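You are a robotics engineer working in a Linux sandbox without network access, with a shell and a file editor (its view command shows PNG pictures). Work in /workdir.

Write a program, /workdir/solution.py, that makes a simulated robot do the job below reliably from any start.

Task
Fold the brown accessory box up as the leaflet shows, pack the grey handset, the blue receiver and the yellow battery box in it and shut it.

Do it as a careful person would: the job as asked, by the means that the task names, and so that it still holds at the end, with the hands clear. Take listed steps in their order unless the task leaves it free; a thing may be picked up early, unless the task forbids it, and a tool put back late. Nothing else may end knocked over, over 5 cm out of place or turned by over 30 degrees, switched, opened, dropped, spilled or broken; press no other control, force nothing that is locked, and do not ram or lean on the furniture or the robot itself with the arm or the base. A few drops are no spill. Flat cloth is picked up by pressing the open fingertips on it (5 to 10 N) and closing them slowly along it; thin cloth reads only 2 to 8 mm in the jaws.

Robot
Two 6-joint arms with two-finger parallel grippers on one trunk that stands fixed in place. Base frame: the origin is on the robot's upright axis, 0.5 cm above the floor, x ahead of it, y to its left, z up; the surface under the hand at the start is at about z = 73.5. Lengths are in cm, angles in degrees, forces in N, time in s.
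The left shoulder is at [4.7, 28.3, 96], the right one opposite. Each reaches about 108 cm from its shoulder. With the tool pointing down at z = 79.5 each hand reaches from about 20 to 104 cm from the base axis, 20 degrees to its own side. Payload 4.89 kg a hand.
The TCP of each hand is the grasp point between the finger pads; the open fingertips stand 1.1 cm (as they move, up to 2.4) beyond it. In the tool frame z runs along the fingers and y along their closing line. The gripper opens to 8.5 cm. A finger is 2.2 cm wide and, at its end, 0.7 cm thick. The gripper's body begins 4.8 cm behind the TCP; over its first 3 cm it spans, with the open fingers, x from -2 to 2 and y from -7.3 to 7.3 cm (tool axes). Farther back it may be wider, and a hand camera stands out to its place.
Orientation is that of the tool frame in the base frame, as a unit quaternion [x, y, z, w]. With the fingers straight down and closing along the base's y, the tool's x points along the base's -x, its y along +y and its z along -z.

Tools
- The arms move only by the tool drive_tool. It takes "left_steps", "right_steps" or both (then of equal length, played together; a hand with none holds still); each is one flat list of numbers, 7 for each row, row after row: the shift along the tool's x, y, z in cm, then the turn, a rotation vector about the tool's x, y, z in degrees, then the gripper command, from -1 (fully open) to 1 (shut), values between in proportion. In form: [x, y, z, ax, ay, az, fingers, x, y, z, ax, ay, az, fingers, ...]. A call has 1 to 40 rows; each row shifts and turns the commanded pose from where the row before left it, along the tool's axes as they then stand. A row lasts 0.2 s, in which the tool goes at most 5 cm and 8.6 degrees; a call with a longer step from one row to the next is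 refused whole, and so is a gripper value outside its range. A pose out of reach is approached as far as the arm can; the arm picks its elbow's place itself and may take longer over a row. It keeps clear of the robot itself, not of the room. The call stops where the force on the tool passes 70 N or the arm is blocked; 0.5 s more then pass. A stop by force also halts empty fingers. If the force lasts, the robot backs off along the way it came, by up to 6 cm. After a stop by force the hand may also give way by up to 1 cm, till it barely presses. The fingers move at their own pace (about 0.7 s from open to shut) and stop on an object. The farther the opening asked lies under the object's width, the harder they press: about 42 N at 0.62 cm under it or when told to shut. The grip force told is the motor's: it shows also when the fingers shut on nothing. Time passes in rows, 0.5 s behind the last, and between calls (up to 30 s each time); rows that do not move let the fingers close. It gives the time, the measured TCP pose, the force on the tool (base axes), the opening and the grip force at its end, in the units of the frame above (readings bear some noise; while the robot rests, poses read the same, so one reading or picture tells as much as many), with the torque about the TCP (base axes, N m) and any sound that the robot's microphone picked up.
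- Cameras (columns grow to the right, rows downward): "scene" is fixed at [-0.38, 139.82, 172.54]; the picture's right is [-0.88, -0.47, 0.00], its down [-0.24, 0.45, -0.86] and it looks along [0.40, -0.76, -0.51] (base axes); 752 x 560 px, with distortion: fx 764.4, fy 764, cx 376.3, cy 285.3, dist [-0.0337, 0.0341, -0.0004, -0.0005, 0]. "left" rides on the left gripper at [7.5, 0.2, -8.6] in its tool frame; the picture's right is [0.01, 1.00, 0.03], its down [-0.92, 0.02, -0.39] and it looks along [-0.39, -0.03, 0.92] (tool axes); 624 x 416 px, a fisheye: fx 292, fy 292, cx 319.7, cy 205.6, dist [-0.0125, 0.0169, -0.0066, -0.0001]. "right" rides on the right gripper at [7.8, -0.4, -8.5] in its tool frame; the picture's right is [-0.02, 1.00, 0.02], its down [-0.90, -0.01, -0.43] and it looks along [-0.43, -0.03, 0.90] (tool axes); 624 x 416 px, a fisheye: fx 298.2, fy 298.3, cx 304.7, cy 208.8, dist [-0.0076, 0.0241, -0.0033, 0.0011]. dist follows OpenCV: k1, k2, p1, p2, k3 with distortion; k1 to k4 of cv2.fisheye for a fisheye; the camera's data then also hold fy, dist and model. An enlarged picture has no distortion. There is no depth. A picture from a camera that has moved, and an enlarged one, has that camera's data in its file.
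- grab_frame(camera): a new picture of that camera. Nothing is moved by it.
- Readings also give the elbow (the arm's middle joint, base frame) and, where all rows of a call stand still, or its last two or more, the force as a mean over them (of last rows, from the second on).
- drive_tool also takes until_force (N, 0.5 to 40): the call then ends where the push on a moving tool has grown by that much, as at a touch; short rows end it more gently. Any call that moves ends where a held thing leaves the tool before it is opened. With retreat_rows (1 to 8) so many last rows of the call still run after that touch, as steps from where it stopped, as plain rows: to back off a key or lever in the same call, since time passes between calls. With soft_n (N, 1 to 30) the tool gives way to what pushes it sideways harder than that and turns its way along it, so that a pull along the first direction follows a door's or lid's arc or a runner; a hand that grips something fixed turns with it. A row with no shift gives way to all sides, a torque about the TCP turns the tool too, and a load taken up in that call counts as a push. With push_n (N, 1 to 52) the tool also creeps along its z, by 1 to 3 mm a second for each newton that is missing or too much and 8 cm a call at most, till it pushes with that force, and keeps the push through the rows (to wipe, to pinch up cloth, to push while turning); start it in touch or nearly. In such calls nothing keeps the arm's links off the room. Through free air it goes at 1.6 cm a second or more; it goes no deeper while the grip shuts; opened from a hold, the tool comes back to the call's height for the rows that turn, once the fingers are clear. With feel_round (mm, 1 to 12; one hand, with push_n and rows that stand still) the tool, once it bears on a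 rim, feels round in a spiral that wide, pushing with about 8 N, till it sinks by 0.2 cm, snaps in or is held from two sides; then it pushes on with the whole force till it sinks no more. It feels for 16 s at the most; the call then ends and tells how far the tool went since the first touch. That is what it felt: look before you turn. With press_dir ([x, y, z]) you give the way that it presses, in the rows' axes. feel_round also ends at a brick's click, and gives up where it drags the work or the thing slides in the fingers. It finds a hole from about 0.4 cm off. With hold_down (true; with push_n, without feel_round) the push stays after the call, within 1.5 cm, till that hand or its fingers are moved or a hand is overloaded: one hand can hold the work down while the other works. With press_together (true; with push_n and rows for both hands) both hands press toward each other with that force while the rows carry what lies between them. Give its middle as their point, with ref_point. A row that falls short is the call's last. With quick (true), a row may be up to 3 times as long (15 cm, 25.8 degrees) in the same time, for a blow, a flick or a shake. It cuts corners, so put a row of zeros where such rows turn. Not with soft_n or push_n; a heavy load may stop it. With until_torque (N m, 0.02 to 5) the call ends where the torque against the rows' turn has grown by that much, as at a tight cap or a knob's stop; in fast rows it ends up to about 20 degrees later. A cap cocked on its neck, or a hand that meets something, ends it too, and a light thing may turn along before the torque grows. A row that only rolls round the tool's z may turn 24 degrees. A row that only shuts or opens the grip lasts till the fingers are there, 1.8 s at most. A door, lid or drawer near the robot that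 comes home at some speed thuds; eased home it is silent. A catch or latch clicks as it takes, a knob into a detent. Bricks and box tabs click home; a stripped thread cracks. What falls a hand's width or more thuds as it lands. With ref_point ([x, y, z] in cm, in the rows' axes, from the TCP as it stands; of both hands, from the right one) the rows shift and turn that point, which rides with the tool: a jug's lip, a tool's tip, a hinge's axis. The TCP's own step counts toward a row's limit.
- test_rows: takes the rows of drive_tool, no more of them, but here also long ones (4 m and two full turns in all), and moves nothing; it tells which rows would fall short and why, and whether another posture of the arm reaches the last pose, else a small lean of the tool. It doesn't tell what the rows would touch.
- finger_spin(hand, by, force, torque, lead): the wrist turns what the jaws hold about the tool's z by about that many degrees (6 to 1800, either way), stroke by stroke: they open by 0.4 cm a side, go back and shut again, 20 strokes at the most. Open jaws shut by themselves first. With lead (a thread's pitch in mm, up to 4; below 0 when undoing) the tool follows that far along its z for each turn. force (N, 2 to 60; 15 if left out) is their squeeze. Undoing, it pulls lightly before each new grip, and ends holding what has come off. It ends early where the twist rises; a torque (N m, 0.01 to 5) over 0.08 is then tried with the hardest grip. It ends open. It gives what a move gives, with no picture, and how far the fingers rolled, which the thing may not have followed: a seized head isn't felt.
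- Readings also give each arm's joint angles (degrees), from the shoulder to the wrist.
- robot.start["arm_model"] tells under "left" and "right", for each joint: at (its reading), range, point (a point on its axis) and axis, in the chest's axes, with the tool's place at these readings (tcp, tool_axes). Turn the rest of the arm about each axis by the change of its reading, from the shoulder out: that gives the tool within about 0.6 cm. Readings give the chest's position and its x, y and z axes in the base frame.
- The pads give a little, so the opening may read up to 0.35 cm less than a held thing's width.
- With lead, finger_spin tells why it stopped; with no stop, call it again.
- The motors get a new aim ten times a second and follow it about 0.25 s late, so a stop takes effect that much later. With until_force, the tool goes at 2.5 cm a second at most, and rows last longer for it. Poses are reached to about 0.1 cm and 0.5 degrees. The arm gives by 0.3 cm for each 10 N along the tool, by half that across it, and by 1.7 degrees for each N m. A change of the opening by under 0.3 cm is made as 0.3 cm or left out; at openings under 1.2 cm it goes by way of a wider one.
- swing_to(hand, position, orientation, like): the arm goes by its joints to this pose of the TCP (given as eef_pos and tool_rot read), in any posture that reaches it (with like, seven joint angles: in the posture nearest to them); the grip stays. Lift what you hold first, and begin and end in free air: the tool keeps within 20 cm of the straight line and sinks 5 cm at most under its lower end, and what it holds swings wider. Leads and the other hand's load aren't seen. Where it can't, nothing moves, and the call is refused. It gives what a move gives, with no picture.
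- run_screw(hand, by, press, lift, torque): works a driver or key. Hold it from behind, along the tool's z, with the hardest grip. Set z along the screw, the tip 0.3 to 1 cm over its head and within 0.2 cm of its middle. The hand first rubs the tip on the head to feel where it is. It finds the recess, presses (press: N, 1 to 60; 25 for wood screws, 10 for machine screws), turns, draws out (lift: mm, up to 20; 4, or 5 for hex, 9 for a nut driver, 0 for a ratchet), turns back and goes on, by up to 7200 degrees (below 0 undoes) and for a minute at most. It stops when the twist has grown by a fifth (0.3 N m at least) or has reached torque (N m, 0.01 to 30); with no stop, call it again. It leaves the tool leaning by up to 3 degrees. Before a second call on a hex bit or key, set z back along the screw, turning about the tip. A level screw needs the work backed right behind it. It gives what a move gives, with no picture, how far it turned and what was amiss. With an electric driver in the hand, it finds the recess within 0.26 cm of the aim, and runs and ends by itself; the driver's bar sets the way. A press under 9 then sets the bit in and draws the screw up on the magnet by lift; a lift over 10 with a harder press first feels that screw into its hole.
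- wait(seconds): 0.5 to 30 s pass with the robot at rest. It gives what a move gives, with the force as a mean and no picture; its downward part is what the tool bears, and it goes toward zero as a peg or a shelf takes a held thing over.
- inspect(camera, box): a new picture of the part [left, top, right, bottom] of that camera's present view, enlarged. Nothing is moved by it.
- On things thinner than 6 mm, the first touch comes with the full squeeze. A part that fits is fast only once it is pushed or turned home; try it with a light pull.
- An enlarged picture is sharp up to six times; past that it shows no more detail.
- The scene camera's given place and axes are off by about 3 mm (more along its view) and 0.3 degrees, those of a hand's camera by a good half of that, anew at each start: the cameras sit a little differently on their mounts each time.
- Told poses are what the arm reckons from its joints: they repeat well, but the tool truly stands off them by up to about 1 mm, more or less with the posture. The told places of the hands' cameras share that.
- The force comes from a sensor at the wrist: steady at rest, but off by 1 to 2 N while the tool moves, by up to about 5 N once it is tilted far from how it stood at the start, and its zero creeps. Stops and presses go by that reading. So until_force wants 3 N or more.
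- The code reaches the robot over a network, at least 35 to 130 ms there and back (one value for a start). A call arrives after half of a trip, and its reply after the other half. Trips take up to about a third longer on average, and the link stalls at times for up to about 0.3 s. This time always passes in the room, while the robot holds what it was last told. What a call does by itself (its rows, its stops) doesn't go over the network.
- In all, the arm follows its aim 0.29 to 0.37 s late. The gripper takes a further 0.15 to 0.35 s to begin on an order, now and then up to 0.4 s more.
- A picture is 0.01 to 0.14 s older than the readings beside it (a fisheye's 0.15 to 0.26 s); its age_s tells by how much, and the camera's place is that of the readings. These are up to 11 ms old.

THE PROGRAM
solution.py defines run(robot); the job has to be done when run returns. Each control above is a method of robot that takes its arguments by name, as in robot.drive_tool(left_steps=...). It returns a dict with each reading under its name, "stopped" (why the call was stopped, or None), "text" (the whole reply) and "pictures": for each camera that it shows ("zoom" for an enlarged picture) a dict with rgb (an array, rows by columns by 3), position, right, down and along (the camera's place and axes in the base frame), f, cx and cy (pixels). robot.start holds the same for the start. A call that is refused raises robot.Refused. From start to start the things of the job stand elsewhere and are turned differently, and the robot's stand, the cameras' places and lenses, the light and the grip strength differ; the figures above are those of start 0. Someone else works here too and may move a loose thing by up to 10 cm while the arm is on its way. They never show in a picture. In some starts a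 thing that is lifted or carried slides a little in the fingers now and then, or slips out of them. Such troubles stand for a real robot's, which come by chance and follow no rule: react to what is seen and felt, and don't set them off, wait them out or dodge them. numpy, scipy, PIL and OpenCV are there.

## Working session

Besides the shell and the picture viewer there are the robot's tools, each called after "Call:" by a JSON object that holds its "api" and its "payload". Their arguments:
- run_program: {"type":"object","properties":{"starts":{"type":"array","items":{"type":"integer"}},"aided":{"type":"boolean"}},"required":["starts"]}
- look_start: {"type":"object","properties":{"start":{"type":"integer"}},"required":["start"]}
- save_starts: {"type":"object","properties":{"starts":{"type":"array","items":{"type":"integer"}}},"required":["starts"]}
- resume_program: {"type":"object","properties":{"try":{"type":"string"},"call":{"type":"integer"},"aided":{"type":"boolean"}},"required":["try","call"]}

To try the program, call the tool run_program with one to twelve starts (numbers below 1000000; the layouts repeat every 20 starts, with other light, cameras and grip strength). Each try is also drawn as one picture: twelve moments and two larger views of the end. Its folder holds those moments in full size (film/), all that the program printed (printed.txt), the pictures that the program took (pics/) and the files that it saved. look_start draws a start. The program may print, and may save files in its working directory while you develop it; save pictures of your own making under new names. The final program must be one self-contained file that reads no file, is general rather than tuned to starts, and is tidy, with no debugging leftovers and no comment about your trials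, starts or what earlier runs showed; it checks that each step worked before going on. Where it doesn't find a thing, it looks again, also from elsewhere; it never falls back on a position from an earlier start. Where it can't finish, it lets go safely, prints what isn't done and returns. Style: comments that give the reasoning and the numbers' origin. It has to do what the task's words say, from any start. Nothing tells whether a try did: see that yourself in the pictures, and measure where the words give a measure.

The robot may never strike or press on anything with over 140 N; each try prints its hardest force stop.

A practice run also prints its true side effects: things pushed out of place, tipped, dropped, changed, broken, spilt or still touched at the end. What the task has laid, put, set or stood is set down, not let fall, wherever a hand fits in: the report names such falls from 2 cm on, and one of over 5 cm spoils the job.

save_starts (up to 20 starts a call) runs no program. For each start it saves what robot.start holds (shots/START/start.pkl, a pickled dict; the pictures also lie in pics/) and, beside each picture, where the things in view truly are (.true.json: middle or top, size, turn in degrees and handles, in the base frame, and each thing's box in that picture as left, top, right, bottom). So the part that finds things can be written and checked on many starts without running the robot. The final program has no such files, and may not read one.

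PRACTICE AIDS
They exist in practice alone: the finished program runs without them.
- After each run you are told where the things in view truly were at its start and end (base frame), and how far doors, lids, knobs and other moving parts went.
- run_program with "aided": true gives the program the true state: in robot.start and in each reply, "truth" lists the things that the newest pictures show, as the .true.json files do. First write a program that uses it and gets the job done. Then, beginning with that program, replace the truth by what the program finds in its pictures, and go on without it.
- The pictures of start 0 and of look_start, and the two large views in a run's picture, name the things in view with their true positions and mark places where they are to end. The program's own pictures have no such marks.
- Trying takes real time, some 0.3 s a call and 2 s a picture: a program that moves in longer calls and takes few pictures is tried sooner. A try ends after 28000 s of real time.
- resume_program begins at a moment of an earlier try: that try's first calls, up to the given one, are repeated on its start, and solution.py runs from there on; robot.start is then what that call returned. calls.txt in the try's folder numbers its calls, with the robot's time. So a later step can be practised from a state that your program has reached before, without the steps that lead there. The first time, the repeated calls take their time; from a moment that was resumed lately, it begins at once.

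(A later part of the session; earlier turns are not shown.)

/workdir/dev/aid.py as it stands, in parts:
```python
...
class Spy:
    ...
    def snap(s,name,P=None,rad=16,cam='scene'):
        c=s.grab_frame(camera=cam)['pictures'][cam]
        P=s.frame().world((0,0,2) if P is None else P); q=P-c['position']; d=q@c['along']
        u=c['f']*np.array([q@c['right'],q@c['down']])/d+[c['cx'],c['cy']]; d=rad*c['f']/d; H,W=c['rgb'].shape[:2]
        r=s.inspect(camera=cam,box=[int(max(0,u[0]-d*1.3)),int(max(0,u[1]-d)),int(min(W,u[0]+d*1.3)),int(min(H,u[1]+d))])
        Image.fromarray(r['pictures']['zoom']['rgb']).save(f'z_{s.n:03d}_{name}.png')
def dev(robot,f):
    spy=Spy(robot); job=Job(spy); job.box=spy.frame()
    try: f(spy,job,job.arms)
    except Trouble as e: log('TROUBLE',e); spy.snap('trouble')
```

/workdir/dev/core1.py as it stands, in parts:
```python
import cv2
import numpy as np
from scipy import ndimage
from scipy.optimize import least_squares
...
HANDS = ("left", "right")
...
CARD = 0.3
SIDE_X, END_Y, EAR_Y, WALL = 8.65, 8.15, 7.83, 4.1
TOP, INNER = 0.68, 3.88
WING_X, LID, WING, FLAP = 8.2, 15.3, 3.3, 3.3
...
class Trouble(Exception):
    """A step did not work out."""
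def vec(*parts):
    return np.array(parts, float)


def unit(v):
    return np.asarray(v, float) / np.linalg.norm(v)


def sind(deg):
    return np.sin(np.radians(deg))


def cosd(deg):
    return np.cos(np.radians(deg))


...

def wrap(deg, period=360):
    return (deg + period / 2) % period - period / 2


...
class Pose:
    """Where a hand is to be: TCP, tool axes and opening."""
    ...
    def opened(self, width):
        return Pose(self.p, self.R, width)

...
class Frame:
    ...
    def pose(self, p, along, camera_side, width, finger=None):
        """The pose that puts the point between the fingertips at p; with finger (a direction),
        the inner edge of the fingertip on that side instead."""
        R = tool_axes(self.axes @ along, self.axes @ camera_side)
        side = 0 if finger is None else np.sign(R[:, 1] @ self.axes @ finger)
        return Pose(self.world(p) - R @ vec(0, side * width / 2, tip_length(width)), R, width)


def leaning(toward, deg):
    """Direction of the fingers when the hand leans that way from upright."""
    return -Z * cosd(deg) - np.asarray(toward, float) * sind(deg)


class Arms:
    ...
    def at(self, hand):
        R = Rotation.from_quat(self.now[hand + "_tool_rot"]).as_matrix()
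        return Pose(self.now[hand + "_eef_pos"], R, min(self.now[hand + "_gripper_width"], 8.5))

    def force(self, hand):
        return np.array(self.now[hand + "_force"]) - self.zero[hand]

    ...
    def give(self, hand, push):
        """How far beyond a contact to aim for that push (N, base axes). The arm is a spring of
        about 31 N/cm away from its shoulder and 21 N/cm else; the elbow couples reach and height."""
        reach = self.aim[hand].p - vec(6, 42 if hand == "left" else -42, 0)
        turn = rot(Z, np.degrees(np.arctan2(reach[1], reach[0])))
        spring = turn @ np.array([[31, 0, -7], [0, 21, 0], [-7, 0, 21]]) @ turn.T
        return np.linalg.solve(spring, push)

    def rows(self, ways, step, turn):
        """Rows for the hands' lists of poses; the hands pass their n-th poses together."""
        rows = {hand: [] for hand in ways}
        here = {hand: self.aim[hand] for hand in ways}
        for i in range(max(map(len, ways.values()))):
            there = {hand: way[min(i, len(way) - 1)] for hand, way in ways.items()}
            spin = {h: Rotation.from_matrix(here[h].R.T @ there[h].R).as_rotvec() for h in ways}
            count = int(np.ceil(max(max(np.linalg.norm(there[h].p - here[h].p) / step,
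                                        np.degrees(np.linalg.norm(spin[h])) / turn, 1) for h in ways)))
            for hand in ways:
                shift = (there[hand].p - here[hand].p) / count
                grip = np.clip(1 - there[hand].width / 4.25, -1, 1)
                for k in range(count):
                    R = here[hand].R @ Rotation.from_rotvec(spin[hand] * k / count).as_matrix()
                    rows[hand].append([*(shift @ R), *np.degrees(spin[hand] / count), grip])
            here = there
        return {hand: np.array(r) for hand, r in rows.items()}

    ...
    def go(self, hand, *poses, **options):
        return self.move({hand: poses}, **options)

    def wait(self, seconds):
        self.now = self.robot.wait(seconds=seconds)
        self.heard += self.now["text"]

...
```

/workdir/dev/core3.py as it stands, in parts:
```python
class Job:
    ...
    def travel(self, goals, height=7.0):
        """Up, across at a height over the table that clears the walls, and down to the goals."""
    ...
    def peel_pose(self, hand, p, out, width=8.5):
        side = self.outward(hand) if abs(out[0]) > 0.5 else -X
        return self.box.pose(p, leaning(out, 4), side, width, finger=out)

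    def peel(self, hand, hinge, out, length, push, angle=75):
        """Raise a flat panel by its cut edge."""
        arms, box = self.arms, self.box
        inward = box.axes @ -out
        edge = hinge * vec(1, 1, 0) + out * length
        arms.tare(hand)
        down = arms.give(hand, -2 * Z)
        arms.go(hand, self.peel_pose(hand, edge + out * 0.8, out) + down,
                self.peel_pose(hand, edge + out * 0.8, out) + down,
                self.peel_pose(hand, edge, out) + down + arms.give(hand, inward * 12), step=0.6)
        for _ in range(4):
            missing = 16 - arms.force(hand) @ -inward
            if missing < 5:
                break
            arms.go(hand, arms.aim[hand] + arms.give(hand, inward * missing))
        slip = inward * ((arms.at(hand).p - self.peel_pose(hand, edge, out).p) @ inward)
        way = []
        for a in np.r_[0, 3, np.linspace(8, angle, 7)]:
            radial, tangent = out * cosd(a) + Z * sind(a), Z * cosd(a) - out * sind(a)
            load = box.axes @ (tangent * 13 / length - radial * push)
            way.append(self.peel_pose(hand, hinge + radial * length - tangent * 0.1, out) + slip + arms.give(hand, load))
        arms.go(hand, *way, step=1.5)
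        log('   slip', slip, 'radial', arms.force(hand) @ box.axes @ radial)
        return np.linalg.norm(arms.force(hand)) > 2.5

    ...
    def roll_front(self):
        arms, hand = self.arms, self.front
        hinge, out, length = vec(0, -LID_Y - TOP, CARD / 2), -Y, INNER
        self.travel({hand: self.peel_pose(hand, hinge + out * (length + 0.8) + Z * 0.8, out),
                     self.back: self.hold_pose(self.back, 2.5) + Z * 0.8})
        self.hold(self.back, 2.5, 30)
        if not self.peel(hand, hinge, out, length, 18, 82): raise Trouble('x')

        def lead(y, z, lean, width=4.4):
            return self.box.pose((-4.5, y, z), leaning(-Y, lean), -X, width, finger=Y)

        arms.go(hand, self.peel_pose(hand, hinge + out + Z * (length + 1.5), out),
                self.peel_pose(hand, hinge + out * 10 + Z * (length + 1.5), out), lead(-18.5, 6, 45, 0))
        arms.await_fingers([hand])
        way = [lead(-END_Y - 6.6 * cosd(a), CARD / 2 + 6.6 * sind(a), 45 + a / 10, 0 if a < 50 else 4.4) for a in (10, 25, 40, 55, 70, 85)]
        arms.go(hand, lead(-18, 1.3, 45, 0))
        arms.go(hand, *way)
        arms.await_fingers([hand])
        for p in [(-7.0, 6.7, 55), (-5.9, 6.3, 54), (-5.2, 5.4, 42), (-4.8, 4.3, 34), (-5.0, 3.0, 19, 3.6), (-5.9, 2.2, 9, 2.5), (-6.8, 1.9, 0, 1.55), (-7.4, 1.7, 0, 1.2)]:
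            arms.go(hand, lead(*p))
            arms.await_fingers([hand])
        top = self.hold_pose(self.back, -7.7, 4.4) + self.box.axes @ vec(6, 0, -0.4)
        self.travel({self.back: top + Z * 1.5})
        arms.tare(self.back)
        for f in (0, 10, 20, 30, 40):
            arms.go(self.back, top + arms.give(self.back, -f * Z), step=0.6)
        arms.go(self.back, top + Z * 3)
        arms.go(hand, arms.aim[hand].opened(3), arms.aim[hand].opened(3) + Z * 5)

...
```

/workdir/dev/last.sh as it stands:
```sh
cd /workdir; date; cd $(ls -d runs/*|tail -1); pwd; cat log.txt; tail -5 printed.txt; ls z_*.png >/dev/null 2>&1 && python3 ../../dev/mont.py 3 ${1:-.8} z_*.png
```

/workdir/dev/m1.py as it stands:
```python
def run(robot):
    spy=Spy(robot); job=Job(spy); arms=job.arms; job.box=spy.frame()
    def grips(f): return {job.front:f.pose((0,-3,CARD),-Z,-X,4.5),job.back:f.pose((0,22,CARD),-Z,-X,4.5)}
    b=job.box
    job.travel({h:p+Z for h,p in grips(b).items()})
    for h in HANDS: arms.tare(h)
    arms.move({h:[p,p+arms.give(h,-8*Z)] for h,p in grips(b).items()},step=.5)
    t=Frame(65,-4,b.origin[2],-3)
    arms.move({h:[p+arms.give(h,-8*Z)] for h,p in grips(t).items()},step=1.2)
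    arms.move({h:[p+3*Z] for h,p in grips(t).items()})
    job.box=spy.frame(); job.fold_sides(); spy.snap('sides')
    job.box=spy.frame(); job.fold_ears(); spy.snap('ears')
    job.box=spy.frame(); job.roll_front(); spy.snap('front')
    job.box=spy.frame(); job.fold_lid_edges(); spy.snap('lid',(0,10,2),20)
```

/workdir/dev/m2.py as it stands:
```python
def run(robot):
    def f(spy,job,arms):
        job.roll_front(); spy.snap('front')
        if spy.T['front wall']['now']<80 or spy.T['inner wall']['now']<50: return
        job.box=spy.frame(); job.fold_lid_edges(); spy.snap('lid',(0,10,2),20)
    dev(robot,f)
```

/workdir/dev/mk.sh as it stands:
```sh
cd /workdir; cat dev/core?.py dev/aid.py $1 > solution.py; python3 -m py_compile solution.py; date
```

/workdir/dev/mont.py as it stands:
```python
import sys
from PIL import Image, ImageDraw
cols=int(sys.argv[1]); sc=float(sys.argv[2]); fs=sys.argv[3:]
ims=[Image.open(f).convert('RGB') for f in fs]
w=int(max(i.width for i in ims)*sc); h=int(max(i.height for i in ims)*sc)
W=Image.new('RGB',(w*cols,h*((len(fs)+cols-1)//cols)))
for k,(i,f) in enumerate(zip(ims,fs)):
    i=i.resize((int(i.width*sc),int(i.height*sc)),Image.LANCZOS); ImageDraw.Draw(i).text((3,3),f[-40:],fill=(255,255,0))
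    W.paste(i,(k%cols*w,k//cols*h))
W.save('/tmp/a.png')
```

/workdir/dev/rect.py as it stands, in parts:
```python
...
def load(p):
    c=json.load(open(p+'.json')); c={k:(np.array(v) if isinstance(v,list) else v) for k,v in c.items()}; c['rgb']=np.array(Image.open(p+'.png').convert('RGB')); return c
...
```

```bash
cd /workdir && sh dev/last.sh | cut -c1-250 | tail -n +8
```

```text
5 peel 117s rF[1.5 -6.3 13.3] w8.55 WT8 IW71 box[66.1, -2.4, 73.7] y-4 t0
   slip [0.01 0.12 0.  ] radial 14.078380065554102
6 roll_front 120s rF[-0.5 1.2 1.0] w0.0 FW0 WT2 IW33
7 roll_front 122s rF[-0.8 1.4 1.2] w0.0 
8 roll_front 124s rF[-0.7 -1.1 2.3] w4.4 FW62 WT11 IW55
9 roll_front 125s rF[0.1 0.1 3.2] w4.4 LF88 RF88 FW78 WT10 IW51
10 roll_front 126s rF[-0.9 0.5 3.8] w4.45 LF89 RF89 FW87 IW56
11 roll_front 127s rF[-2.7 -1.4 4.5] w4.45 LF90 RF91 FW91 WT15 IW67
12 roll_front 128s rF[-1.1 -0.5 5.0] w4.45 LF91 WT18 IW87
13 roll_front 129s rF[-0.2 1.3 3.9] w3.65 LF90 WT17 IW109
14 roll_front 130s rF[0.1 6.3 3.6] w2.52 LS86 RF90 FW90 IW128
15 roll_front 132s rF[1.4 10.6 1.5] w1.8 RS86 FW91 WT32 IW126 box[66.1, -2.5, 73.7] y-3 t0
16 roll_front 134s rF[2.7 11.4 1.7] w1.32 LS87 RS87 WT47 IW123 box[66.1, -2.6, 73.7] y-3 t0
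17 travel 135s lF[-0.4 -0.6 2.4] w0.0 WT49 IW122 box[66.0, -3.0, 73.7] y-3 t0 stopped in row 3 (right hand): the held thing left the tool; the commanded pose is now the measured one
TROUBLE a move was cut short: stopped in row 3 (right hand): the held thing left the tool; the commanded pose is now the measured one
```

```bash
cd /workdir && python3 - <<'E'
import json,glob
for f in sorted(glob.glob('runs/*/truth.jsonl')):
    L=[json.loads(l) for l in open(f)]
    for i,d in enumerate(L):
        r=d.get('r',d)
        if isinstance(r,dict) and r.get('stopped'):
            p=L[i-1].get('r',{})
            print(f[5:15],d.get('n'),r['stopped'][:110],'|',p.get('left_force'),r.get('left_force'),p.get('right_force'),r.get('right_force'),p.get('right_grasp_force'),r.get('right_grasp_force'))
E
grep -n "left the tool" runs/*/log.txt | cut -c1-200
```

```text
008_start0 23 stopped in row 3 (left hand): the held thing left the tool; the commanded pose is now the measured one | None [-0.4, -0.4, 2.3] None [0.2, 0.5, 0.4] None 2.2
010_start0 12 stopped in row 3 (right hand): the held thing left the tool; the commanded pose is now the measured one | [-2.4, 0.3, 35.6] [-2.4, 0.2, 7.5] [0.1, 0.9, 13.2] [-2.4, -0.4, 5.7] 25.4 26.2
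019_start0 17 stopped in row 3 (right hand): the held thing left the tool; the commanded pose is now the measured one | [-2.3, -1.0, 36.4] [-0.4, -0.6, 2.4] [2.7, 11.4, 1.7] [0.3, 0.3, 3.6] 7.8 5.8
runs/008_start0/log.txt:24:23 travel 50s lF[-0.4 -0.4 2.3] w4.4 rF[0.2 0.5 0.4] w4.08 box[66.4, -2.8, 73.7] y-4 t0 stopped in row 3 (left hand): the held thing left the tool; the commanded pose is now
runs/010_start0/log.txt:14:12 roll_front 126s rF[-2.4 -0.4 5.7] w3.08 LS86 RS86 LF93 RF94 FW87 WT74 stopped in row 3 (right hand): the held thing left the tool; the commanded pose is now the measured 
runs/010_start0/log.txt:15:TROUBLE a move was cut short: stopped in row 3 (right hand): the held thing left the tool; the commanded pose is now the measured one
runs/019_start0/log.txt:19:17 travel 135s lF[-0.4 -0.6 2.4] w0.0 WT49 IW122 box[66.0, -3.0, 73.7] y-3 t0 stopped in row 3 (right hand): the held thing left the tool; the commanded pose is now the meas
runs/019_start0/log.txt:20:TROUBLE a move was cut short: stopped in row 3 (right hand): the held thing left the tool; the commanded pose is now the measured one
```

```bash
cd /workdir && python3 - <<'E'
s=open('dev/core1.py').read()
old=s[s.index('    def rows('):s.index('    def go(')]
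new='''    def spaced(self, ways, step, turn):
        """The ways with poses put in, one for each row. The hands pass their n-th poses together."""
        dense = {hand: [self.aim[hand]] for hand in ways}
        for i in range(max(map(len, ways.values()))):
            legs = {hand: (dense[hand][-1], way[min(i, len(way) - 1)]) for hand, way in ways.items()}
            count = max(max(norm(b.p - a.p) / step, norm(spin(a.R, b.R)) / turn, 1) for a, b in legs.values())
            for part in np.linspace(0, 1, int(np.ceil(count - 1e-6)) + 1)[1:]:
                for hand, (a, b) in legs.items():
                    R = a.R @ Rotation.from_rotvec(spin(a.R, b.R) * part, degrees=True).as_matrix()
                    dense[hand].append(Pose(a.p + (b.p - a.p) * part, R, b.width))
        return {hand: way[1:] for hand, way in dense.items()}

    def rows(self, hand, way):
        return [float(number) for a, b in zip([self.aim[hand]] + way, way)
                for number in (*((b.p - a.p) @ a.R), *spin(a.R, b.R), np.clip(1 - b.width / 4.25, -1, 1))]

    def move(self, ways, step=4.5, turn=8.4, **options):
        """Play the ways ({hand: poses}). Returns whether a touch asked for ended them early."""
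        self.heard = ""
        while all(ways.values()):
            ways = self.spaced(ways, step, turn)
            steps = {hand + "_steps": self.rows(hand, way[:40]) for hand, way in ways.items()}
            self.now = self.robot.drive_tool(**steps, **options)
            self.heard += self.now["text"]
            why = self.now["stopped"] or ("a pose is out of reach" if "short" in self.now["text"] else "")
            if not why:
                self.aim.update({hand: way[:40][-1] for hand, way in ways.items()})
                ways = {hand: way[40:] for hand, way in ways.items()}
                continue
            # After a stop the robot holds both hands where they are, not where they were sent.
            done = max(int(re.search(r"row (\\d+)|$", why).group(1) or 0) - 2, 0)
            ways = {hand: ways[hand][done:] if hand in ways else [self.aim[hand]] for hand in HANDS}
            self.aim = {hand: self.at(hand).opened(ways[hand][0].width) for hand in HANDS}
            if "until_force" in options and "as was asked" in why:
                return True
            # Card that stops pressing on a finger counts as a lost load. A real loss shows in
            # the opening, which is checked where it matters, so the move goes on.
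            if "left the tool" not in why:
                raise Trouble("a move was cut short: " + why)
        return False

'''
s=s.replace(old,new)
s=s.replace("import cv2\nimport numpy as np\n","import re\n\nimport cv2\nimport numpy as np\nfrom numpy.linalg import norm\n")
s=s.replace("def wrap(",'''def spin(R, S):
    """The turn from axes R to axes S, as a rotation vector in degrees along R's axes."""
    return Rotation.from_matrix(R.T @ S).as_rotvec(degrees=True)


def wrap(''')
s=s.replace("np.linalg.norm(","norm(")
open('dev/core1.py','w').write(s)
E
sh dev/mk.sh dev/m2.py
```

```text
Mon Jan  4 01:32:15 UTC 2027
```

Call:
{"api": "resume_program", "payload": {"try": "012_start0", "call": 43, "aided": true}}

```text
start 0: the program ran to its end; ended at 166 s after 43 calls; force stops 0; side effects: rk box front is still touched; rk box inner is still touched; picture: runs/020_start0/film.png
truly, at the start (base frame, cm): brown accessory box middle [72.9, -0.5, 73.7], turned -6.0 degrees; grey handset middle [77.3, -34.2, 74.5], turned 153.0 degrees; brown accessory box inside top [72.9, -0.4, 73.8], turned -6.0 degrees; blue receiver middle [63.0, -35.9, 74.8], turned -40.0 degrees; yellow battery box middle [67.3, 46.1, 74.3], turned -159.0 degrees; brown accessory box left lid wing middle [65.3, 20.6, 73.7], turned to 0.0 degrees (shut 90.0, open 0.0); brown accessory box left back ear middle [63.3, 10.7, 73.7], turned to 0.0 degrees (shut 90.0, open 0.0); brown accessory box lid middle [75.0, 19.3, 73.7], turned to 0.0 degrees (shut 90.0, open 0.0); brown accessory box lid flap middle [76.0, 28.5, 73.7], turned to 0.0 degrees (shut 90.0, open 0.0); brown accessory box back wall middle [74.0, 9.6, 73.7], turned to -0.0 degrees (shut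 90.0, open 0.0); brown accessory box right lid wing middle [84.7, 18.5, 73.7], turned to 0.0 degrees (shut 90.0, open 0.0); brown accessory box left side middle [62.2, 0.6, 73.7], turned to 0.0 degrees (shut 90.0, open 0.0); brown accessory box right back ear middle [84.6, 8.4, 73.7], turned to 0.0 degrees (shut 90.0, open 0.0); brown accessory box left front ear middle [61.2, -9.7, 73.7], turned to -0.0 degrees (shut 90.0, open 0.0); brown accessory box inner wall middle [71.3, -15.4, 73.7], turned to 0.0 degrees (shut 90.0, open 0.0); brown accessory box wall top middle [71.6, -13.1, 73.7], turned to 0.0 degrees (shut 90.0, open 0.0)
truly, at the end (base frame, cm): brown accessory box middle [58.7, 14.8, 73.7], turned 88.0 degrees; grey handset middle [77.3, -34.2, 74.5], turned 153.0 degrees; brown accessory box inside top [58.6, 14.8, 73.8], turned 88.0 degrees; blue receiver middle [63.0, -35.9, 74.8], turned -40.0 degrees; yellow battery box middle [67.3, 46.1, 74.3], turned -159.0 degrees; brown accessory box left front ear middle [66.3, 8.4, 75.7], turned to 90.0 degrees (shut 90.0, open 0.0); brown accessory box wall top middle [66.5, 14.5, 77.9], turned to 62.3 degrees (shut 90.0, open 0.0); brown accessory box front wall middle [66.9, 14.5, 75.7], turned to 90.6 degrees (shut 90.0, open 0.0); brown accessory box inner wall middle [66.2, 14.5, 76.1], turned to 117.3 degrees (shut 90.0, open 0.0); brown accessory box right front ear middle [66.8, 20.6, 75.7], turned to 90.0 degrees (shut 90.0, open 0.0); brown accessory box left side middle [58.4, 6.1, 75.7], turned to 89.5 degrees (shut 90.0, open 0.0); brown accessory box right side middle [59.0, 23.4, 75.7], turned to 89.5 degrees (shut 90.0, open 0.0); brown accessory box left back ear middle [50.6, 8.7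, 75.7], turned to 86.5 degrees (shut 90.0, open 0.0); brown accessory box right back ear middle [51.0, 21.4, 75.7], turned to 86.7 degrees (shut 90.0, open 0.0); brown accessory box back wall middle [48.5, 15.1, 73.7], turned to -0.0 degrees (shut 90.0, open 0.0); brown accessory box lid middle [38.8, 15.4, 73.5], turned to -1.1 degrees (shut 90.0, open 0.0)
truly, parts that move: brown accessory box left lid wing turns from 90 (shut) to 0 (open) degrees: 0 at the start, 0 to 0.1 on the way, 0 at the end; brown accessory box left back ear turns from 90 (shut) to 0 (open) degrees: 0 at the start, 0 to 86.7 on the way, 86.5 at the end; brown accessory box lid turns from 90 (shut) to 0 (open) degrees: 0 at the start, -1.1 to 2.1 on the way, -1.1 at the end; brown accessory box lid flap turns from 90 (shut) to 0 (open) degrees: 0 at the start, 0 to 0 on the way, 0 at the end; brown accessory box back wall turns from 90 (shut) to 0 (open) degrees: -0 at the start, -1.4 to 2.3 on the way, -0 at the end; brown accessory box right lid wing turns from 90 (shut) to 0 (open) degrees: 0 at the start, 0 to 0.1 on the way, 0.1 at the end; brown accessory box left side turns from 90 (shut) to 0 (open) degrees: 0 at the start, 0 to 89.5 on the way, 89.5 at the end; brown accessory box right back ear turns from 90 (shut) to 0 (open) degrees: 0 at the start, 0 to 87 on the way, 86.7 at the end
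```

```bash
cd /workdir && sh dev/last.sh | cut -c1-200 | tail -n +20
```

```text
16 roll_front 133s rF[4.5 12.9 0.4] w1.32 LS87 RS87 WT46 IW123
17 travel 135s lF[-0.4 -0.5 2.8] w0.0 FW90 WT50 IW121 LID0 box[66.0, -3.0, 73.7] y-3 t0
18 travel 136s lF[-0.3 -0.8 3.2] w0.0 
19 roll_front 138s lF[-0.9 -0.2 7.9] w0.0 
20 roll_front 138s lF[-0.6 -0.2 16.9] w0.0 
21 roll_front 139s lF[0.8 -0.5 23.3] w0.0 WT56 IW116
22 roll_front 141s lF[-1.0 1.3 5.4] w0.0 LS88 RS88 WT64 IW109 BW0 stopped in row 1 (right hand): the held thing left the tool; the commanded pose is now the measured one
23 roll_front 143s lF[0.7 3.1 30.6] w0.0 rF[-0.4 -2.4 -2.1] w1.2 FW89 WT70 IW104
24 roll_front 144s lF[0.5 0.4 38.8] w0.0 box[66.1, -3.0, 73.7] y-3 t0
25 roll_front 145s lF[-0.6 -0.6 2.6] w0.0 WT65 IW108 BW0 box[66.0, -3.0, 73.7] y-3 t0
26 roll_front 146s rF[-0.2 0.7 -0.5] w3.08 LF89 RF89 FW83 WT46 IW89 BW2 LID2 box[65.7, -4.0, 76.6] y-3 t9
29 travel 150s lF[0.2 0.2 0.4] w8.53 rF[-0.3 0.2 -0.1] w0.95 LS89 RS89 LF90 RF90 FW91 WT53 IW123 BW-1 box[59.2, 15.1, 79.1] y86 t5
30 wait 151s lF[0.2 -0.1 0.4] w8.53 rF[-0.5 0.6 0.2] w0.93 WT55 box[59.1, 15.0, 79.3] y86 t4
31 wait 152s lF[0.2 -0.2 0.2] w8.53 rF[-0.4 0.7 0.0] w0.93 WT56 IW122 box[59.0, 15.0, 79.3] y87 t4
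32 wait 153s lF[0.4 -0.1 0.5] w8.53 rF[-0.4 0.6 0.2] w0.93 box[59.0, 15.0, 79.4] y87 t4
33 wait 154s lF[0.2 -0.1 0.3] w8.53 rF[-0.2 0.6 0.5] w0.93 
34 travel 156s lF[0.1 0.4 0.9] w8.53 rF[0.9 1.5 5.6] w0.88 WT57 box[59.0, 14.9, 74.3] y87 t4
35 hold 157s rF[4.2 9.8 52.9] w0.93 WT60 IW119 BW0 box[58.9, 14.9, 73.7] y87 t0
36 peel 160s lF[0.1 0.4 0.3] w8.53 LS90 RS90 WT61
37 peel 161s lF[0.4 0.5 0.5] w8.53 
38 peel 162s lF[2.8 1.5 1.0] w8.53 LID-1
39 peel 163s lF[6.0 0.7 2.9] w8.55 
40 peel 164s lF[9.8 2.4 4.4] w8.47 IW118 box[58.8, 14.9, 73.7] y87 t0
41 peel 166s lF[0.4 0.2 0.2] w8.53 WT62 IW117 box[58.7, 14.8, 73.7] y88 t0
   slip [-2.   0.1  0. ] radial -0.40135994769983024
TROUBLE slipped off
```

```bash
cd /workdir && sed -i 's/(-7.4, 1.7, 0, 1.2)\]/(-7.4, 1.5, 0, 0.9)]/' dev/core3.py && sed -i "s/spy.T\['front wall'\]\['now'\]<80 or spy.T\['inner wall'\]\['now'\]<50/spy.T['wall top']['now']+spy.T['inner wall']['now']<170/" dev/m2.py && sh dev/mk.sh dev/m2.py
```

```text
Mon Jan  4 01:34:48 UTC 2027
```

Call:
{"api": "resume_program", "payload": {"try": "012_start0", "call": 43, "aided": true}}

```text
start 0: the program ran to its end; ended at 214 s after 58 calls; force stops 0; side effects: rk box lid is still touched; picture: runs/021_start0/film.png
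truly, at the start (base frame, cm): brown accessory box middle [72.9, -0.5, 73.7], turned -6.0 degrees; grey handset middle [77.3, -34.2, 74.5], turned 153.0 degrees; brown accessory box inside top [72.9, -0.4, 73.8], turned -6.0 degrees; blue receiver middle [63.0, -35.9, 74.8], turned -40.0 degrees; yellow battery box middle [67.3, 46.1, 74.3], turned -159.0 degrees; brown accessory box left lid wing middle [65.3, 20.6, 73.7], turned to 0.0 degrees (shut 90.0, open 0.0); brown accessory box left back ear middle [63.3, 10.7, 73.7], turned to 0.0 degrees (shut 90.0, open 0.0); brown accessory box lid middle [75.0, 19.3, 73.7], turned to 0.0 degrees (shut 90.0, open 0.0); brown accessory box lid flap middle [76.0, 28.5, 73.7], turned to 0.0 degrees (shut 90.0, open 0.0); brown accessory box back wall middle [74.0, 9.6, 73.7], turned to -0.0 degrees (shut 90.0, open 0.0); brown accessory box right lid wing middle [84.7, 18.5, 73.7], turned to 0.0 degrees (shut 90.0, open 0.0); brown accessory box left side middle [62.2, 0.6, 73.7], turned to 0.0 degrees (shut 90.0, open 0.0); brown accessory box right back ear middle [84.6, 8.4, 73.7], turned to 0.0 degrees (shut 90.0, open 0.0); brown accessory box left front ear middle [61.2, -9.7, 73.7], turned to -0.0 degrees (shut 90.0, open 0.0); brown accessory box inner wall middle [71.3, -15.4, 73.7], turned to 0.0 degrees (shut 90.0, open 0.0); brown accessory box wall top middle [71.6, -13.1, 73.7], turned to 0.0 degrees (shut 90.0, open 0.0)
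truly, at the end (base frame, cm): brown accessory box middle [66.1, -2.9, 73.7], turned -3.0 degrees; blue receiver middle [63.0, -35.9, 74.8], turned -40.0 degrees; yellow battery box middle [67.3, 46.1, 74.3], turned -159.0 degrees; brown accessory box back wall middle [66.6, 7.3, 73.7], turned to -0.1 degrees (shut 90.0, open 0.0); brown accessory box lid flap middle [67.5, 24.5, 75.3], turned to 93.4 degrees (shut 90.0, open 0.0); brown accessory box lid middle [67.1, 17.0, 73.7], turned to 0.1 degrees (shut 90.0, open 0.0); brown accessory box left back ear middle [60.2, 5.3, 75.7], turned to 86.6 degrees (shut 90.0, open 0.0); brown accessory box right back ear middle [72.8, 4.7, 75.7], turned to 86.9 degrees (shut 90.0, open 0.0); brown accessory box left lid wing middle [59.0, 17.6, 75.2], turned to 93.9 degrees (shut 90.0, open 0.0); brown accessory box right lid wing middle [75.3, 16.8, 75.2], turned to 91.3 degrees (shut 90.0, open 0.0); brown accessory box left side middle [57.4, -2.5, 75.7], turned to 89.2 degrees (shut 90.0, open 0.0); brown accessory box right side middle [74.8, -3.4, 75.7], turned to 89.2 degrees (shut 90.0, open 0.0); brown accessory box inner wall middle [65.7, -10.4, 75.8], turned to 89.5 degrees (shut 90.0, open 0.0); brown accessory box wall top middle [65.7, -10.8, 77.8], turned to 89.5 degrees (shut 90.0, open 0.0); brown accessory box front wall middle [65.7, -11.1, 75.7], turned to 89.3 degrees (shut 90.0, open 0.0); brown accessory box right front ear middle [71.8, -11.1, 75.8], turned to 89.5 degrees (shut 90.0, open 0.0)
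truly, parts that move: brown accessory box left lid wing turns from 90 (shut) to 0 (open) degrees: 0 at the start, 0 to 160.9 on the way, 93.9 at the end; brown accessory box left back ear turns from 90 (shut) to 0 (open) degrees: 0 at the start, 0 to 86.7 on the way, 86.6 at the end; brown accessory box lid turns from 90 (shut) to 0 (open) degrees: 0 at the start, -0.1 to 0.1 on the way, 0.1 at the end; brown accessory box lid flap turns from 90 (shut) to 0 (open) degrees: 0 at the start, 0 to 159.9 on the way, 93.4 at the end; brown accessory box back wall turns from 90 (shut) to 0 (open) degrees: -0 at the start, -0.3 to 0.1 on the way, -0.1 at the end; brown accessory box right lid wing turns from 90 (shut) to 0 (open) degrees: 0 at the start, 0 to 156.8 on the way, 91.3 at the end; brown accessory box left side turns from 90 (shut) to 0 (open) degrees: 0 at the start, 0 to 89.2 on the way, 89.2 at the end; brown accessory box right back ear turns from 90 (shut) to 0 (open) degrees: 0 at the start, 0 to 87 on the way, 86.9 at the end
```

```bash
cd /workdir && sh dev/last.sh | cut -c1-200 | tail -n +20
```

```text
16 roll_front 134s rF[3.0 9.1 3.5] w1.12 LS87 RS87 WT51 IW124
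17 travel 136s lF[-0.1 -0.5 3.1] w0.0 WT56 IW121 LID0 box[66.0, -2.7, 73.7] y-3 t0
18 travel 138s lF[-0.3 -0.6 3.5] w0.0 
19 roll_front 139s lF[-1.7 0.4 8.7] w0.0 WT57 IW120
20 roll_front 141s lF[-0.2 -0.3 4.4] w0.0 LS88 RS88 FW90 WT60 IW118 box[66.0, -2.8, 73.7] y-3 t0 stopped in row 1 (right hand): the held thing left the tool; the commanded pose is now the measured one
21 roll_front 142s lF[0.1 -0.6 17.6] w0.0 rF[1.3 0.0 0.2] w1.0 FW91
22 roll_front 144s lF[-0.6 0.7 4.7] w0.0 LS89 RS89 FW90 WT80 IW100 BW0 box[66.1, -2.7, 73.7] y-3 t0 heard: click, click
stopped in row 1 (right hand): the held thing left the tool; the commanded pose is now the measured one
23 roll_front 145s lF[0.5 0.5 22.5] w0.0 rF[1.5 -0.2 -0.7] w0.95 
24 roll_front 146s lF[2.3 -0.1 31.1] w0.0 WT83 IW98
25 roll_front 147s lF[2.3 0.4 39.1] w0.0 WT91 IW90
26 roll_front 148s lF[0.1 -0.6 2.5] w0.0 FW89 IW89
27 roll_front 150s rF[-0.2 -0.5 -0.1] w3.05 WT90 box[66.0, -2.7, 73.7] y-3 t0
30 travel 154s lF[0.2 -0.3 0.5] w8.47 rF[-1.1 0.5 0.3] w0.0 
31 travel 156s lF[0.5 0.2 0.8] w8.47 rF[-0.4 1.0 1.2] w0.0 
32 hold 158s rF[-0.3 5.5 40.1] w0.0 box[66.1, -2.7, 73.7] y-3 t0
33 peel 160s lF[8.9 0.4 5.0] w8.55 
34 peel 160s lF[16.3 -1.2 3.7] w8.55 
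35 peel 163s lF[10.7 -1.2 11.4] w8.55 RW69 box[66.1, -2.8, 73.7] y-2 t0
   slip [-0.15  0.01  0.  ] radial 12.918605692291685
36 fold 166s lF[0.4 0.4 1.0] w8.47 RW32
37 fold 168s lF[2.0 -1.7 6.9] w8.6 RW155
38 wait 173s lF[1.5 -1.7 5.9] w8.55 rF[-3.5 4.3 40.8] w0.0 RW157
39 fold 175s lF[0.0 0.2 0.3] w8.47 RW91
40 travel 177s lF[0.5 0.2 0.3] w8.47 IW90
41 travel 178s lF[0.4 -0.2 0.9] w8.47 
42 peel 180s lF[-14.7 1.6 5.2] w8.55 
43 peel 182s lF[-12.8 3.5 13.4] w8.55 LW65 box[66.1, -2.8, 73.7] y-3 t0
   slip [-0.05  0.   -0.  ] radial 15.535920657096723
44 fold 184s lF[0.2 0.0 0.4] w8.47 LW29
45 fold 186s lF[-1.1 0.8 6.1] w8.55 LW159
46 wait 192s lF[-0.6 0.7 5.5] w8.55 rF[0.3 2.9 40.1] w0.0 LW161
47 fold 193s lF[0.0 0.2 -0.1] w8.47 LW94
48 travel 196s lF[-0.1 -0.2 0.7] w8.47 box[66.1, -2.9, 73.7] y-3 t0
49 travel 197s lF[0.2 -0.2 1.4] w8.47 
50 peel 199s lF[1.2 7.6 4.1] w8.55 
51 peel 200s lF[1.7 18.6 2.2] w8.55 
52 peel 202s lF[1.8 7.4 11.2] w8.55 FL75
   slip [-0.01 -0.27  0.  ] radial 11.452074968916074
53 fold 204s lF[-0.4 0.1 2.9] w3.55 FL30
54 fold 207s lF[1.1 -0.1 6.0] w3.55 FL159
55 wait 212s lF[1.3 -0.2 5.6] w3.55 rF[-0.4 1.0 40.4] w0.0 FL160
56 fold 214s lF[-0.4 0.1 0.4] w3.55 FL93
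```

```bash
cd /workdir
cat >> dev/core3.py <<'E'

    def shut(self):
        arms, box, hand = self.arms, self.box, self.back
        hinge, length = vec(0, END_Y, CARD / 2), WALL + LID + CARD / 2
        pinch = box.pose((0, -END_Y + TOP / 2, 2), -Z, -X, 2.5)
        self.travel({self.front: pinch, hand: self.peel_pose(hand, hinge + Y * (length + 0.8) + Z * 0.8, Y)})
        arms.go(self.front, pinch.opened(0.75))
        if not self.peel(hand, hinge, Y, length, 8, 60): raise Trouble('x')

        def pusher(hinge, r, a, lean):
            """the shut fingers' near edge on the lid's outer face"""
            p = hinge + r * vec(0, cosd(a), sind(a)) + CARD / 2 * vec(0, sind(a), -cosd(a))
            edge = 1.1 * vec(0, cosd(lean), -sind(lean)) * np.clip((180 - a - lean) / 20, -1, 1)
            return box.pose(p + edge, leaning(Y, lean), Y, 0)

        here = arms.aim[hand]
        arms.go(hand, here + box.axes @ vec(0, 3, 4), here + box.axes @ vec(0, 18, 4), pusher(hinge, 24, 35, 40), pusher(hinge, 23, 17, 55), pusher(hinge, 17.5, 19, 55))
        for a in (35, 50, 65, 80, 95):
            arms.go(hand, pusher(hinge, 17.5, a, 55))
        arms.wait(3)
        arms.go(hand, pusher(hinge, 17.5, 70, 55), pusher(hinge, 17.5, 50, 55))
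        arms.go(self.front, pinch.opened(2.5))
        stop = box.pose((0, -END_Y - CARD / 2 - 1.1 * cosd(30), 3.2), leaning(-Y, 30), -Y, 0)
        self.travel({self.front: stop + box.axes @ -Y})
        arms.go(self.front, stop)
        arms.go(hand, pusher(hinge, 17.5, 70, 55), pusher(hinge, 17.5, 90, 50))
        for a, r, lean in ((105, 12.5, 45), (120, 12, 38), (135, 11.8, 30), (150, 12, 20), (160, 12.3, 12), (168, 12.6, 8), (174, 12.8, 4), (180, 13, 0)):
            arms.go(hand, pusher(hinge + Z * WALL, r, a, lean))
        top = arms.aim[hand]
        for f in (5, 10, 20):
            arms.go(hand, top + arms.give(hand, -f * Z))
        arms.wait(3)
        arms.go(hand, top + Z * 8)
        arms.wait(3)
E
cat > dev/m2.py <<'E'
def run(robot):
    def f(spy,job,arms):
        job.shut(); spy.snap('shut')
    dev(robot,f)
E
sh dev/mk.sh dev/m2.py; tail -4 runs/021_start0/calls.txt
```

```text
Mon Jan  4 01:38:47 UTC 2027
98 212.2 s wait
99 213.7 s drive_tool
100 213.7 s grab_frame
101 213.8 s inspect
```

View /tmp/a.png

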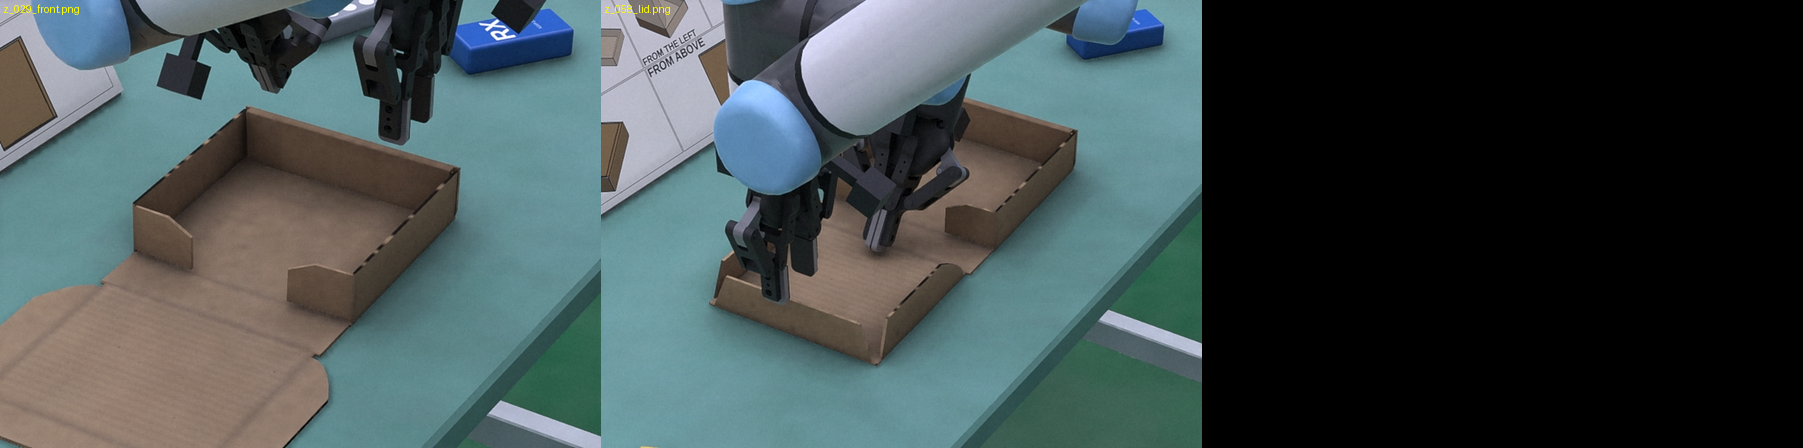

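```bash
cd /workdir && sed -i 's/arms.give(hand, inward \* 12), step/arms.give(hand, inward * push * 0.7), step/; s/missing = 16 - arms/missing = 0.9 * push - arms/; s/if missing < 5:/if missing < 0.3 * push:/' dev/core3.py && sh dev/mk.sh dev/m2.py
```

```text
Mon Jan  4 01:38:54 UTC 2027
```

Call:
{"api": "resume_program", "payload": {"try": "021_start0", "call": 99, "aided": true}}

```text
start 0: the program ran to its end; ended at 226 s after 7 calls; force stops 0; side effects: rk box is still touched; rk box front is still touched; rk box inner is still touched; rk box flap is still touched; picture: runs/022_start0/film.png
truly, at the start (base frame, cm): brown accessory box middle [72.9, -0.5, 73.7], turned -6.0 degrees; grey handset middle [77.3, -34.2, 74.5], turned 153.0 degrees; brown accessory box inside top [72.9, -0.4, 73.8], turned -6.0 degrees; blue receiver middle [63.0, -35.9, 74.8], turned -40.0 degrees; yellow battery box middle [67.3, 46.1, 74.3], turned -159.0 degrees; brown accessory box left lid wing middle [65.3, 20.6, 73.7], turned to 0.0 degrees (shut 90.0, open 0.0); brown accessory box left back ear middle [63.3, 10.7, 73.7], turned to 0.0 degrees (shut 90.0, open 0.0); brown accessory box lid middle [75.0, 19.3, 73.7], turned to 0.0 degrees (shut 90.0, open 0.0); brown accessory box lid flap middle [76.0, 28.5, 73.7], turned to 0.0 degrees (shut 90.0, open 0.0); brown accessory box back wall middle [74.0, 9.6, 73.7], turned to -0.0 degrees (shut 90.0, open 0.0); brown accessory box right lid wing middle [84.7, 18.5, 73.7], turned to 0.0 degrees (shut 90.0, open 0.0); brown accessory box left side middle [62.2, 0.6, 73.7], turned to 0.0 degrees (shut 90.0, open 0.0); brown accessory box right back ear middle [84.6, 8.4, 73.7], turned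 to 0.0 degrees (shut 90.0, open 0.0); brown accessory box left front ear middle [61.2, -9.7, 73.7], turned to -0.0 degrees (shut 90.0, open 0.0); brown accessory box inner wall middle [71.3, -15.4, 73.7], turned to 0.0 degrees (shut 90.0, open 0.0); brown accessory box wall top middle [71.6, -13.1, 73.7], turned to 0.0 degrees (shut 90.0, open 0.0)
truly, at the end (base frame, cm): brown accessory box middle [66.1, -3.0, 73.7], turned -3.0 degrees; grey handset middle [77.3, -34.2, 74.5], turned 153.0 degrees; brown accessory box inside top [66.1, -2.8, 73.8], turned -3.0 degrees; blue receiver middle [63.0, -35.9, 74.8], turned -40.0 degrees; yellow battery box middle [67.3, 46.1, 74.3], turned -159.0 degrees; brown accessory box inner wall middle [65.7, -10.5, 75.8], turned to 91.4 degrees (shut 90.0, open 0.0); brown accessory box front wall middle [65.7, -11.1, 75.7], turned to 90.6 degrees (shut 90.0, open 0.0); brown accessory box wall top middle [65.7, -10.8, 77.8], turned to 89.4 degrees (shut 90.0, open 0.0); brown accessory box lid flap middle [66.9, 13.4, 90.9], turned to 93.3 degrees (shut 90.0, open 0.0); brown accessory box left front ear middle [59.6, -10.5, 75.8], turned to 89.9 degrees (shut 90.0, open 0.0); brown accessory box right front ear middle [71.8, -11.1, 75.8], turned to 89.9 degrees (shut 90.0, open 0.0); brown accessory box lid middle [66.8, 11.5, 83.4], turned to 19.6 degrees (shut 90.0, open 0.0); brown accessory box right lid wing middle [74.9, 9.8, 84.3], turned to 91.3 degrees (shut 90.0, open 0.0); brown accessory box left lid wing middle [58.7, 10.6, 84.3], turned to 93.9 degrees (shut 90.0, open 0.0); brown accessory box left side middle [57.4, -2.6, 75.7], turned to 89.2 degrees (shut 90.0, open 0.0); brown accessory box right side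 middle [74.7, -3.4, 75.7], turned to 89.2 degrees (shut 90.0, open 0.0)
truly, parts that move: brown accessory box left lid wing turns from 90 (shut) to 0 (open) degrees: 0 at the start, 0 to 160.9 on the way, 93.9 at the end; brown accessory box left back ear turns from 90 (shut) to 0 (open) degrees: 0 at the start, 0 to 86.7 on the way, 86.5 at the end; brown accessory box lid turns from 90 (shut) to 0 (open) degrees: 0 at the start, -0.1 to 19.6 on the way, 19.6 at the end; brown accessory box lid flap turns from 90 (shut) to 0 (open) degrees: 0 at the start, 0 to 159.9 on the way, 93.3 at the end; brown accessory box back wall turns from 90 (shut) to 0 (open) degrees: -0 at the start, -0.3 to 43.9 on the way, 43.9 at the end; brown accessory box right lid wing turns from 90 (shut) to 0 (open) degrees: 0 at the start, 0 to 156.8 on the way, 91.3 at the end; brown accessory box left side turns from 90 (shut) to 0 (open) degrees: 0 at the start, 0 to 89.2 on the way, 89.2 at the end; brown accessory box right back ear turns from 90 (shut) to 0 (open) degrees: 0 at the start, 0 to 87 on the way, 86.9 at the end
```

```bash
cd /workdir && sh dev/last.sh | cut -c1-200
```

```text
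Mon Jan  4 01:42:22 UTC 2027
/workdir/runs/022_start0
0 start 214s LS89 RS89 LF90 LB87 RB87 FW89 WT90 IW90 LW94 RW91 FL93 box[66.1, -2.9, 73.7] y-3 t0
1 travel 218s lF[-0.1 0.1 0.8] w8.53 rF[0.4 0.4 0.2] w2.48 RF90 BW0 box[66.0, -3.0, 73.7] y-3 t0
2 travel 219s lF[-0.2 0.0 1.1] w8.53 rF[0.4 -0.3 4.7] w2.48 
3 shut 221s rF[-2.1 1.7 6.2] w0.93 FW90 WT89 IW91 box[66.0, -2.9, 73.7] y-3 t0
4 peel 222s lF[-0.6 5.5 5.6] w8.55 
5 peel 226s lF[-0.1 1.8 1.1] w8.53 FW91 BW44 LID20 box[66.1, -3.0, 73.7] y-3 t0
   slip [-0.   -0.07  0.  ] radial 0.833274847434128
TROUBLE x
```

```bash
cd /workdir && sed -i "s/        if not self.peel(hand, hinge, Y, length, 8, 60): raise Trouble('x')/        self.peel(hand, hinge, Y, length, 10, 60)/" dev/core3.py && python3 - <<'E'
s=open('dev/aid.py').read()
s=s.replace("    try: f(spy","    for h in HANDS:\n        if norm(job.arms.force(h))>8: job.arms.aim[h]+=job.arms.give(h,-job.arms.force(h))\n    try: f(spy")
open('dev/aid.py','w').write(s)
E
sh dev/mk.sh dev/m2.py
```

```text
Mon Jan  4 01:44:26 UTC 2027
```

Call:
{"api": "resume_program", "payload": {"try": "021_start0", "call": 99, "aided": true}}

```text
start 0: the program ran to its end; ended at 269 s after 34 calls; force stops 0; side effects: none; picture: runs/023_start0/film.png
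truly, at the start (base frame, cm): brown accessory box middle [72.9, -0.5, 73.7], turned -6.0 degrees; grey handset middle [77.3, -34.2, 74.5], turned 153.0 degrees; brown accessory box inside top [72.9, -0.4, 73.8], turned -6.0 degrees; blue receiver middle [63.0, -35.9, 74.8], turned -40.0 degrees; yellow battery box middle [67.3, 46.1, 74.3], turned -159.0 degrees; brown accessory box left lid wing middle [65.3, 20.6, 73.7], turned to 0.0 degrees (shut 90.0, open 0.0); brown accessory box left back ear middle [63.3, 10.7, 73.7], turned to 0.0 degrees (shut 90.0, open 0.0); brown accessory box lid middle [75.0, 19.3, 73.7], turned to 0.0 degrees (shut 90.0, open 0.0); brown accessory box lid flap middle [76.0, 28.5, 73.7], turned to 0.0 degrees (shut 90.0, open 0.0); brown accessory box back wall middle [74.0, 9.6, 73.7], turned to -0.0 degrees (shut 90.0, open 0.0); brown accessory box right lid wing middle [84.7, 18.5, 73.7], turned to 0.0 degrees (shut 90.0, open 0.0); brown accessory box left side middle [62.2, 0.6, 73.7], turned to 0.0 degrees (shut 90.0, open 0.0); brown accessory box right back ear middle [84.6, 8.4, 73.7], turned to 0.0 degrees (shut 90.0, open 0.0); brown accessory box left front ear middle [61.2, -9.7, 73.7], turned to -0.0 degrees (shut 90.0, open 0.0); brown accessory box inner wall middle [71.3, -15.4, 73.7], turned to 0.0 degrees (shut 90.0, open 0.0); brown accessory box wall top middle [71.6, -13.1, 73.7], turned to 0.0 degrees (shut 90.0, open 0.0)
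truly, at the end (base frame, cm): brown accessory box middle [66.0, -2.3, 73.7], turned -3.0 degrees; grey handset middle [77.3, -34.2, 74.5], turned 153.0 degrees; brown accessory box inside top [66.0, -2.2, 73.8], turned -3.0 degrees; blue receiver middle [63.0, -35.9, 74.8], turned -40.0 degrees; yellow battery box middle [67.3, 46.1, 74.3], turned -159.0 degrees; brown accessory box wall top middle [65.6, -10.2, 77.8], turned to 86.0 degrees (shut 90.0, open 0.0); brown accessory box front wall middle [65.6, -10.5, 75.7], turned to 89.3 degrees (shut 90.0, open 0.0); brown accessory box inner wall middle [65.7, -9.8, 75.8], turned to 93.0 degrees (shut 90.0, open 0.0); brown accessory box right front ear middle [71.7, -10.5, 75.8], turned to 89.5 degrees (shut 90.0, open 0.0); brown accessory box right side middle [74.7, -2.7, 75.7], turned to 89.2 degrees (shut 90.0, open 0.0); brown accessory box left side middle [57.4, -1.9, 75.7], turned to 89.2 degrees (shut 90.0, open 0.0); brown accessory box right back ear middle [72.7, 5.3, 75.7], turned to 86.8 degrees (shut 90.0, open 0.0); brown accessory box left back ear middle [60.1, 5.9, 75.7], turned to 86.6 degrees (shut 90.0, open 0.0); brown accessory box back wall middle [66.5, 7.9, 73.7], turned to -0.0 degrees (shut 90.0, open 0.0); brown accessory box lid middle [67.0, 17.5, 74.8], turned to 8.7 degrees (shut 90.0, open 0.0); brown accessory box right lid wing middle [75.1, 17.1, 76.4], turned to 91.3 degrees (shut 90.0, open 0.0)
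truly, parts that move: brown accessory box left lid wing turns from 90 (shut) to 0 (open) degrees: 0 at the start, 0 to 93.9 on the way, 93.9 at the end; brown accessory box left back ear turns from 90 (shut) to 0 (open) degrees: 0 at the start, 0 to 86.6 on the way, 86.6 at the end; brown accessory box lid turns from 90 (shut) to 0 (open) degrees: 0 at the start, 0 to 8.7 on the way, 8.7 at the end; brown accessory box lid flap turns from 90 (shut) to 0 (open) degrees: 0 at the start, 0 to 131.6 on the way, 93.4 at the end; brown accessory box back wall turns from 90 (shut) to 0 (open) degrees: -0 at the start, -0.2 to 0.2 on the way, -0 at the end; brown accessory box right lid wing turns from 90 (shut) to 0 (open) degrees: 0 at the start, 0 to 91.3 on the way, 91.3 at the end; brown accessory box left side turns from 90 (shut) to 0 (open) degrees: 0 at the start, 0 to 89.2 on the way, 89.2 at the end; brown accessory box right back ear turns from 90 (shut) to 0 (open) degrees: 0 at the start, 0 to 86.9 on the way, 86.8 at the end
```

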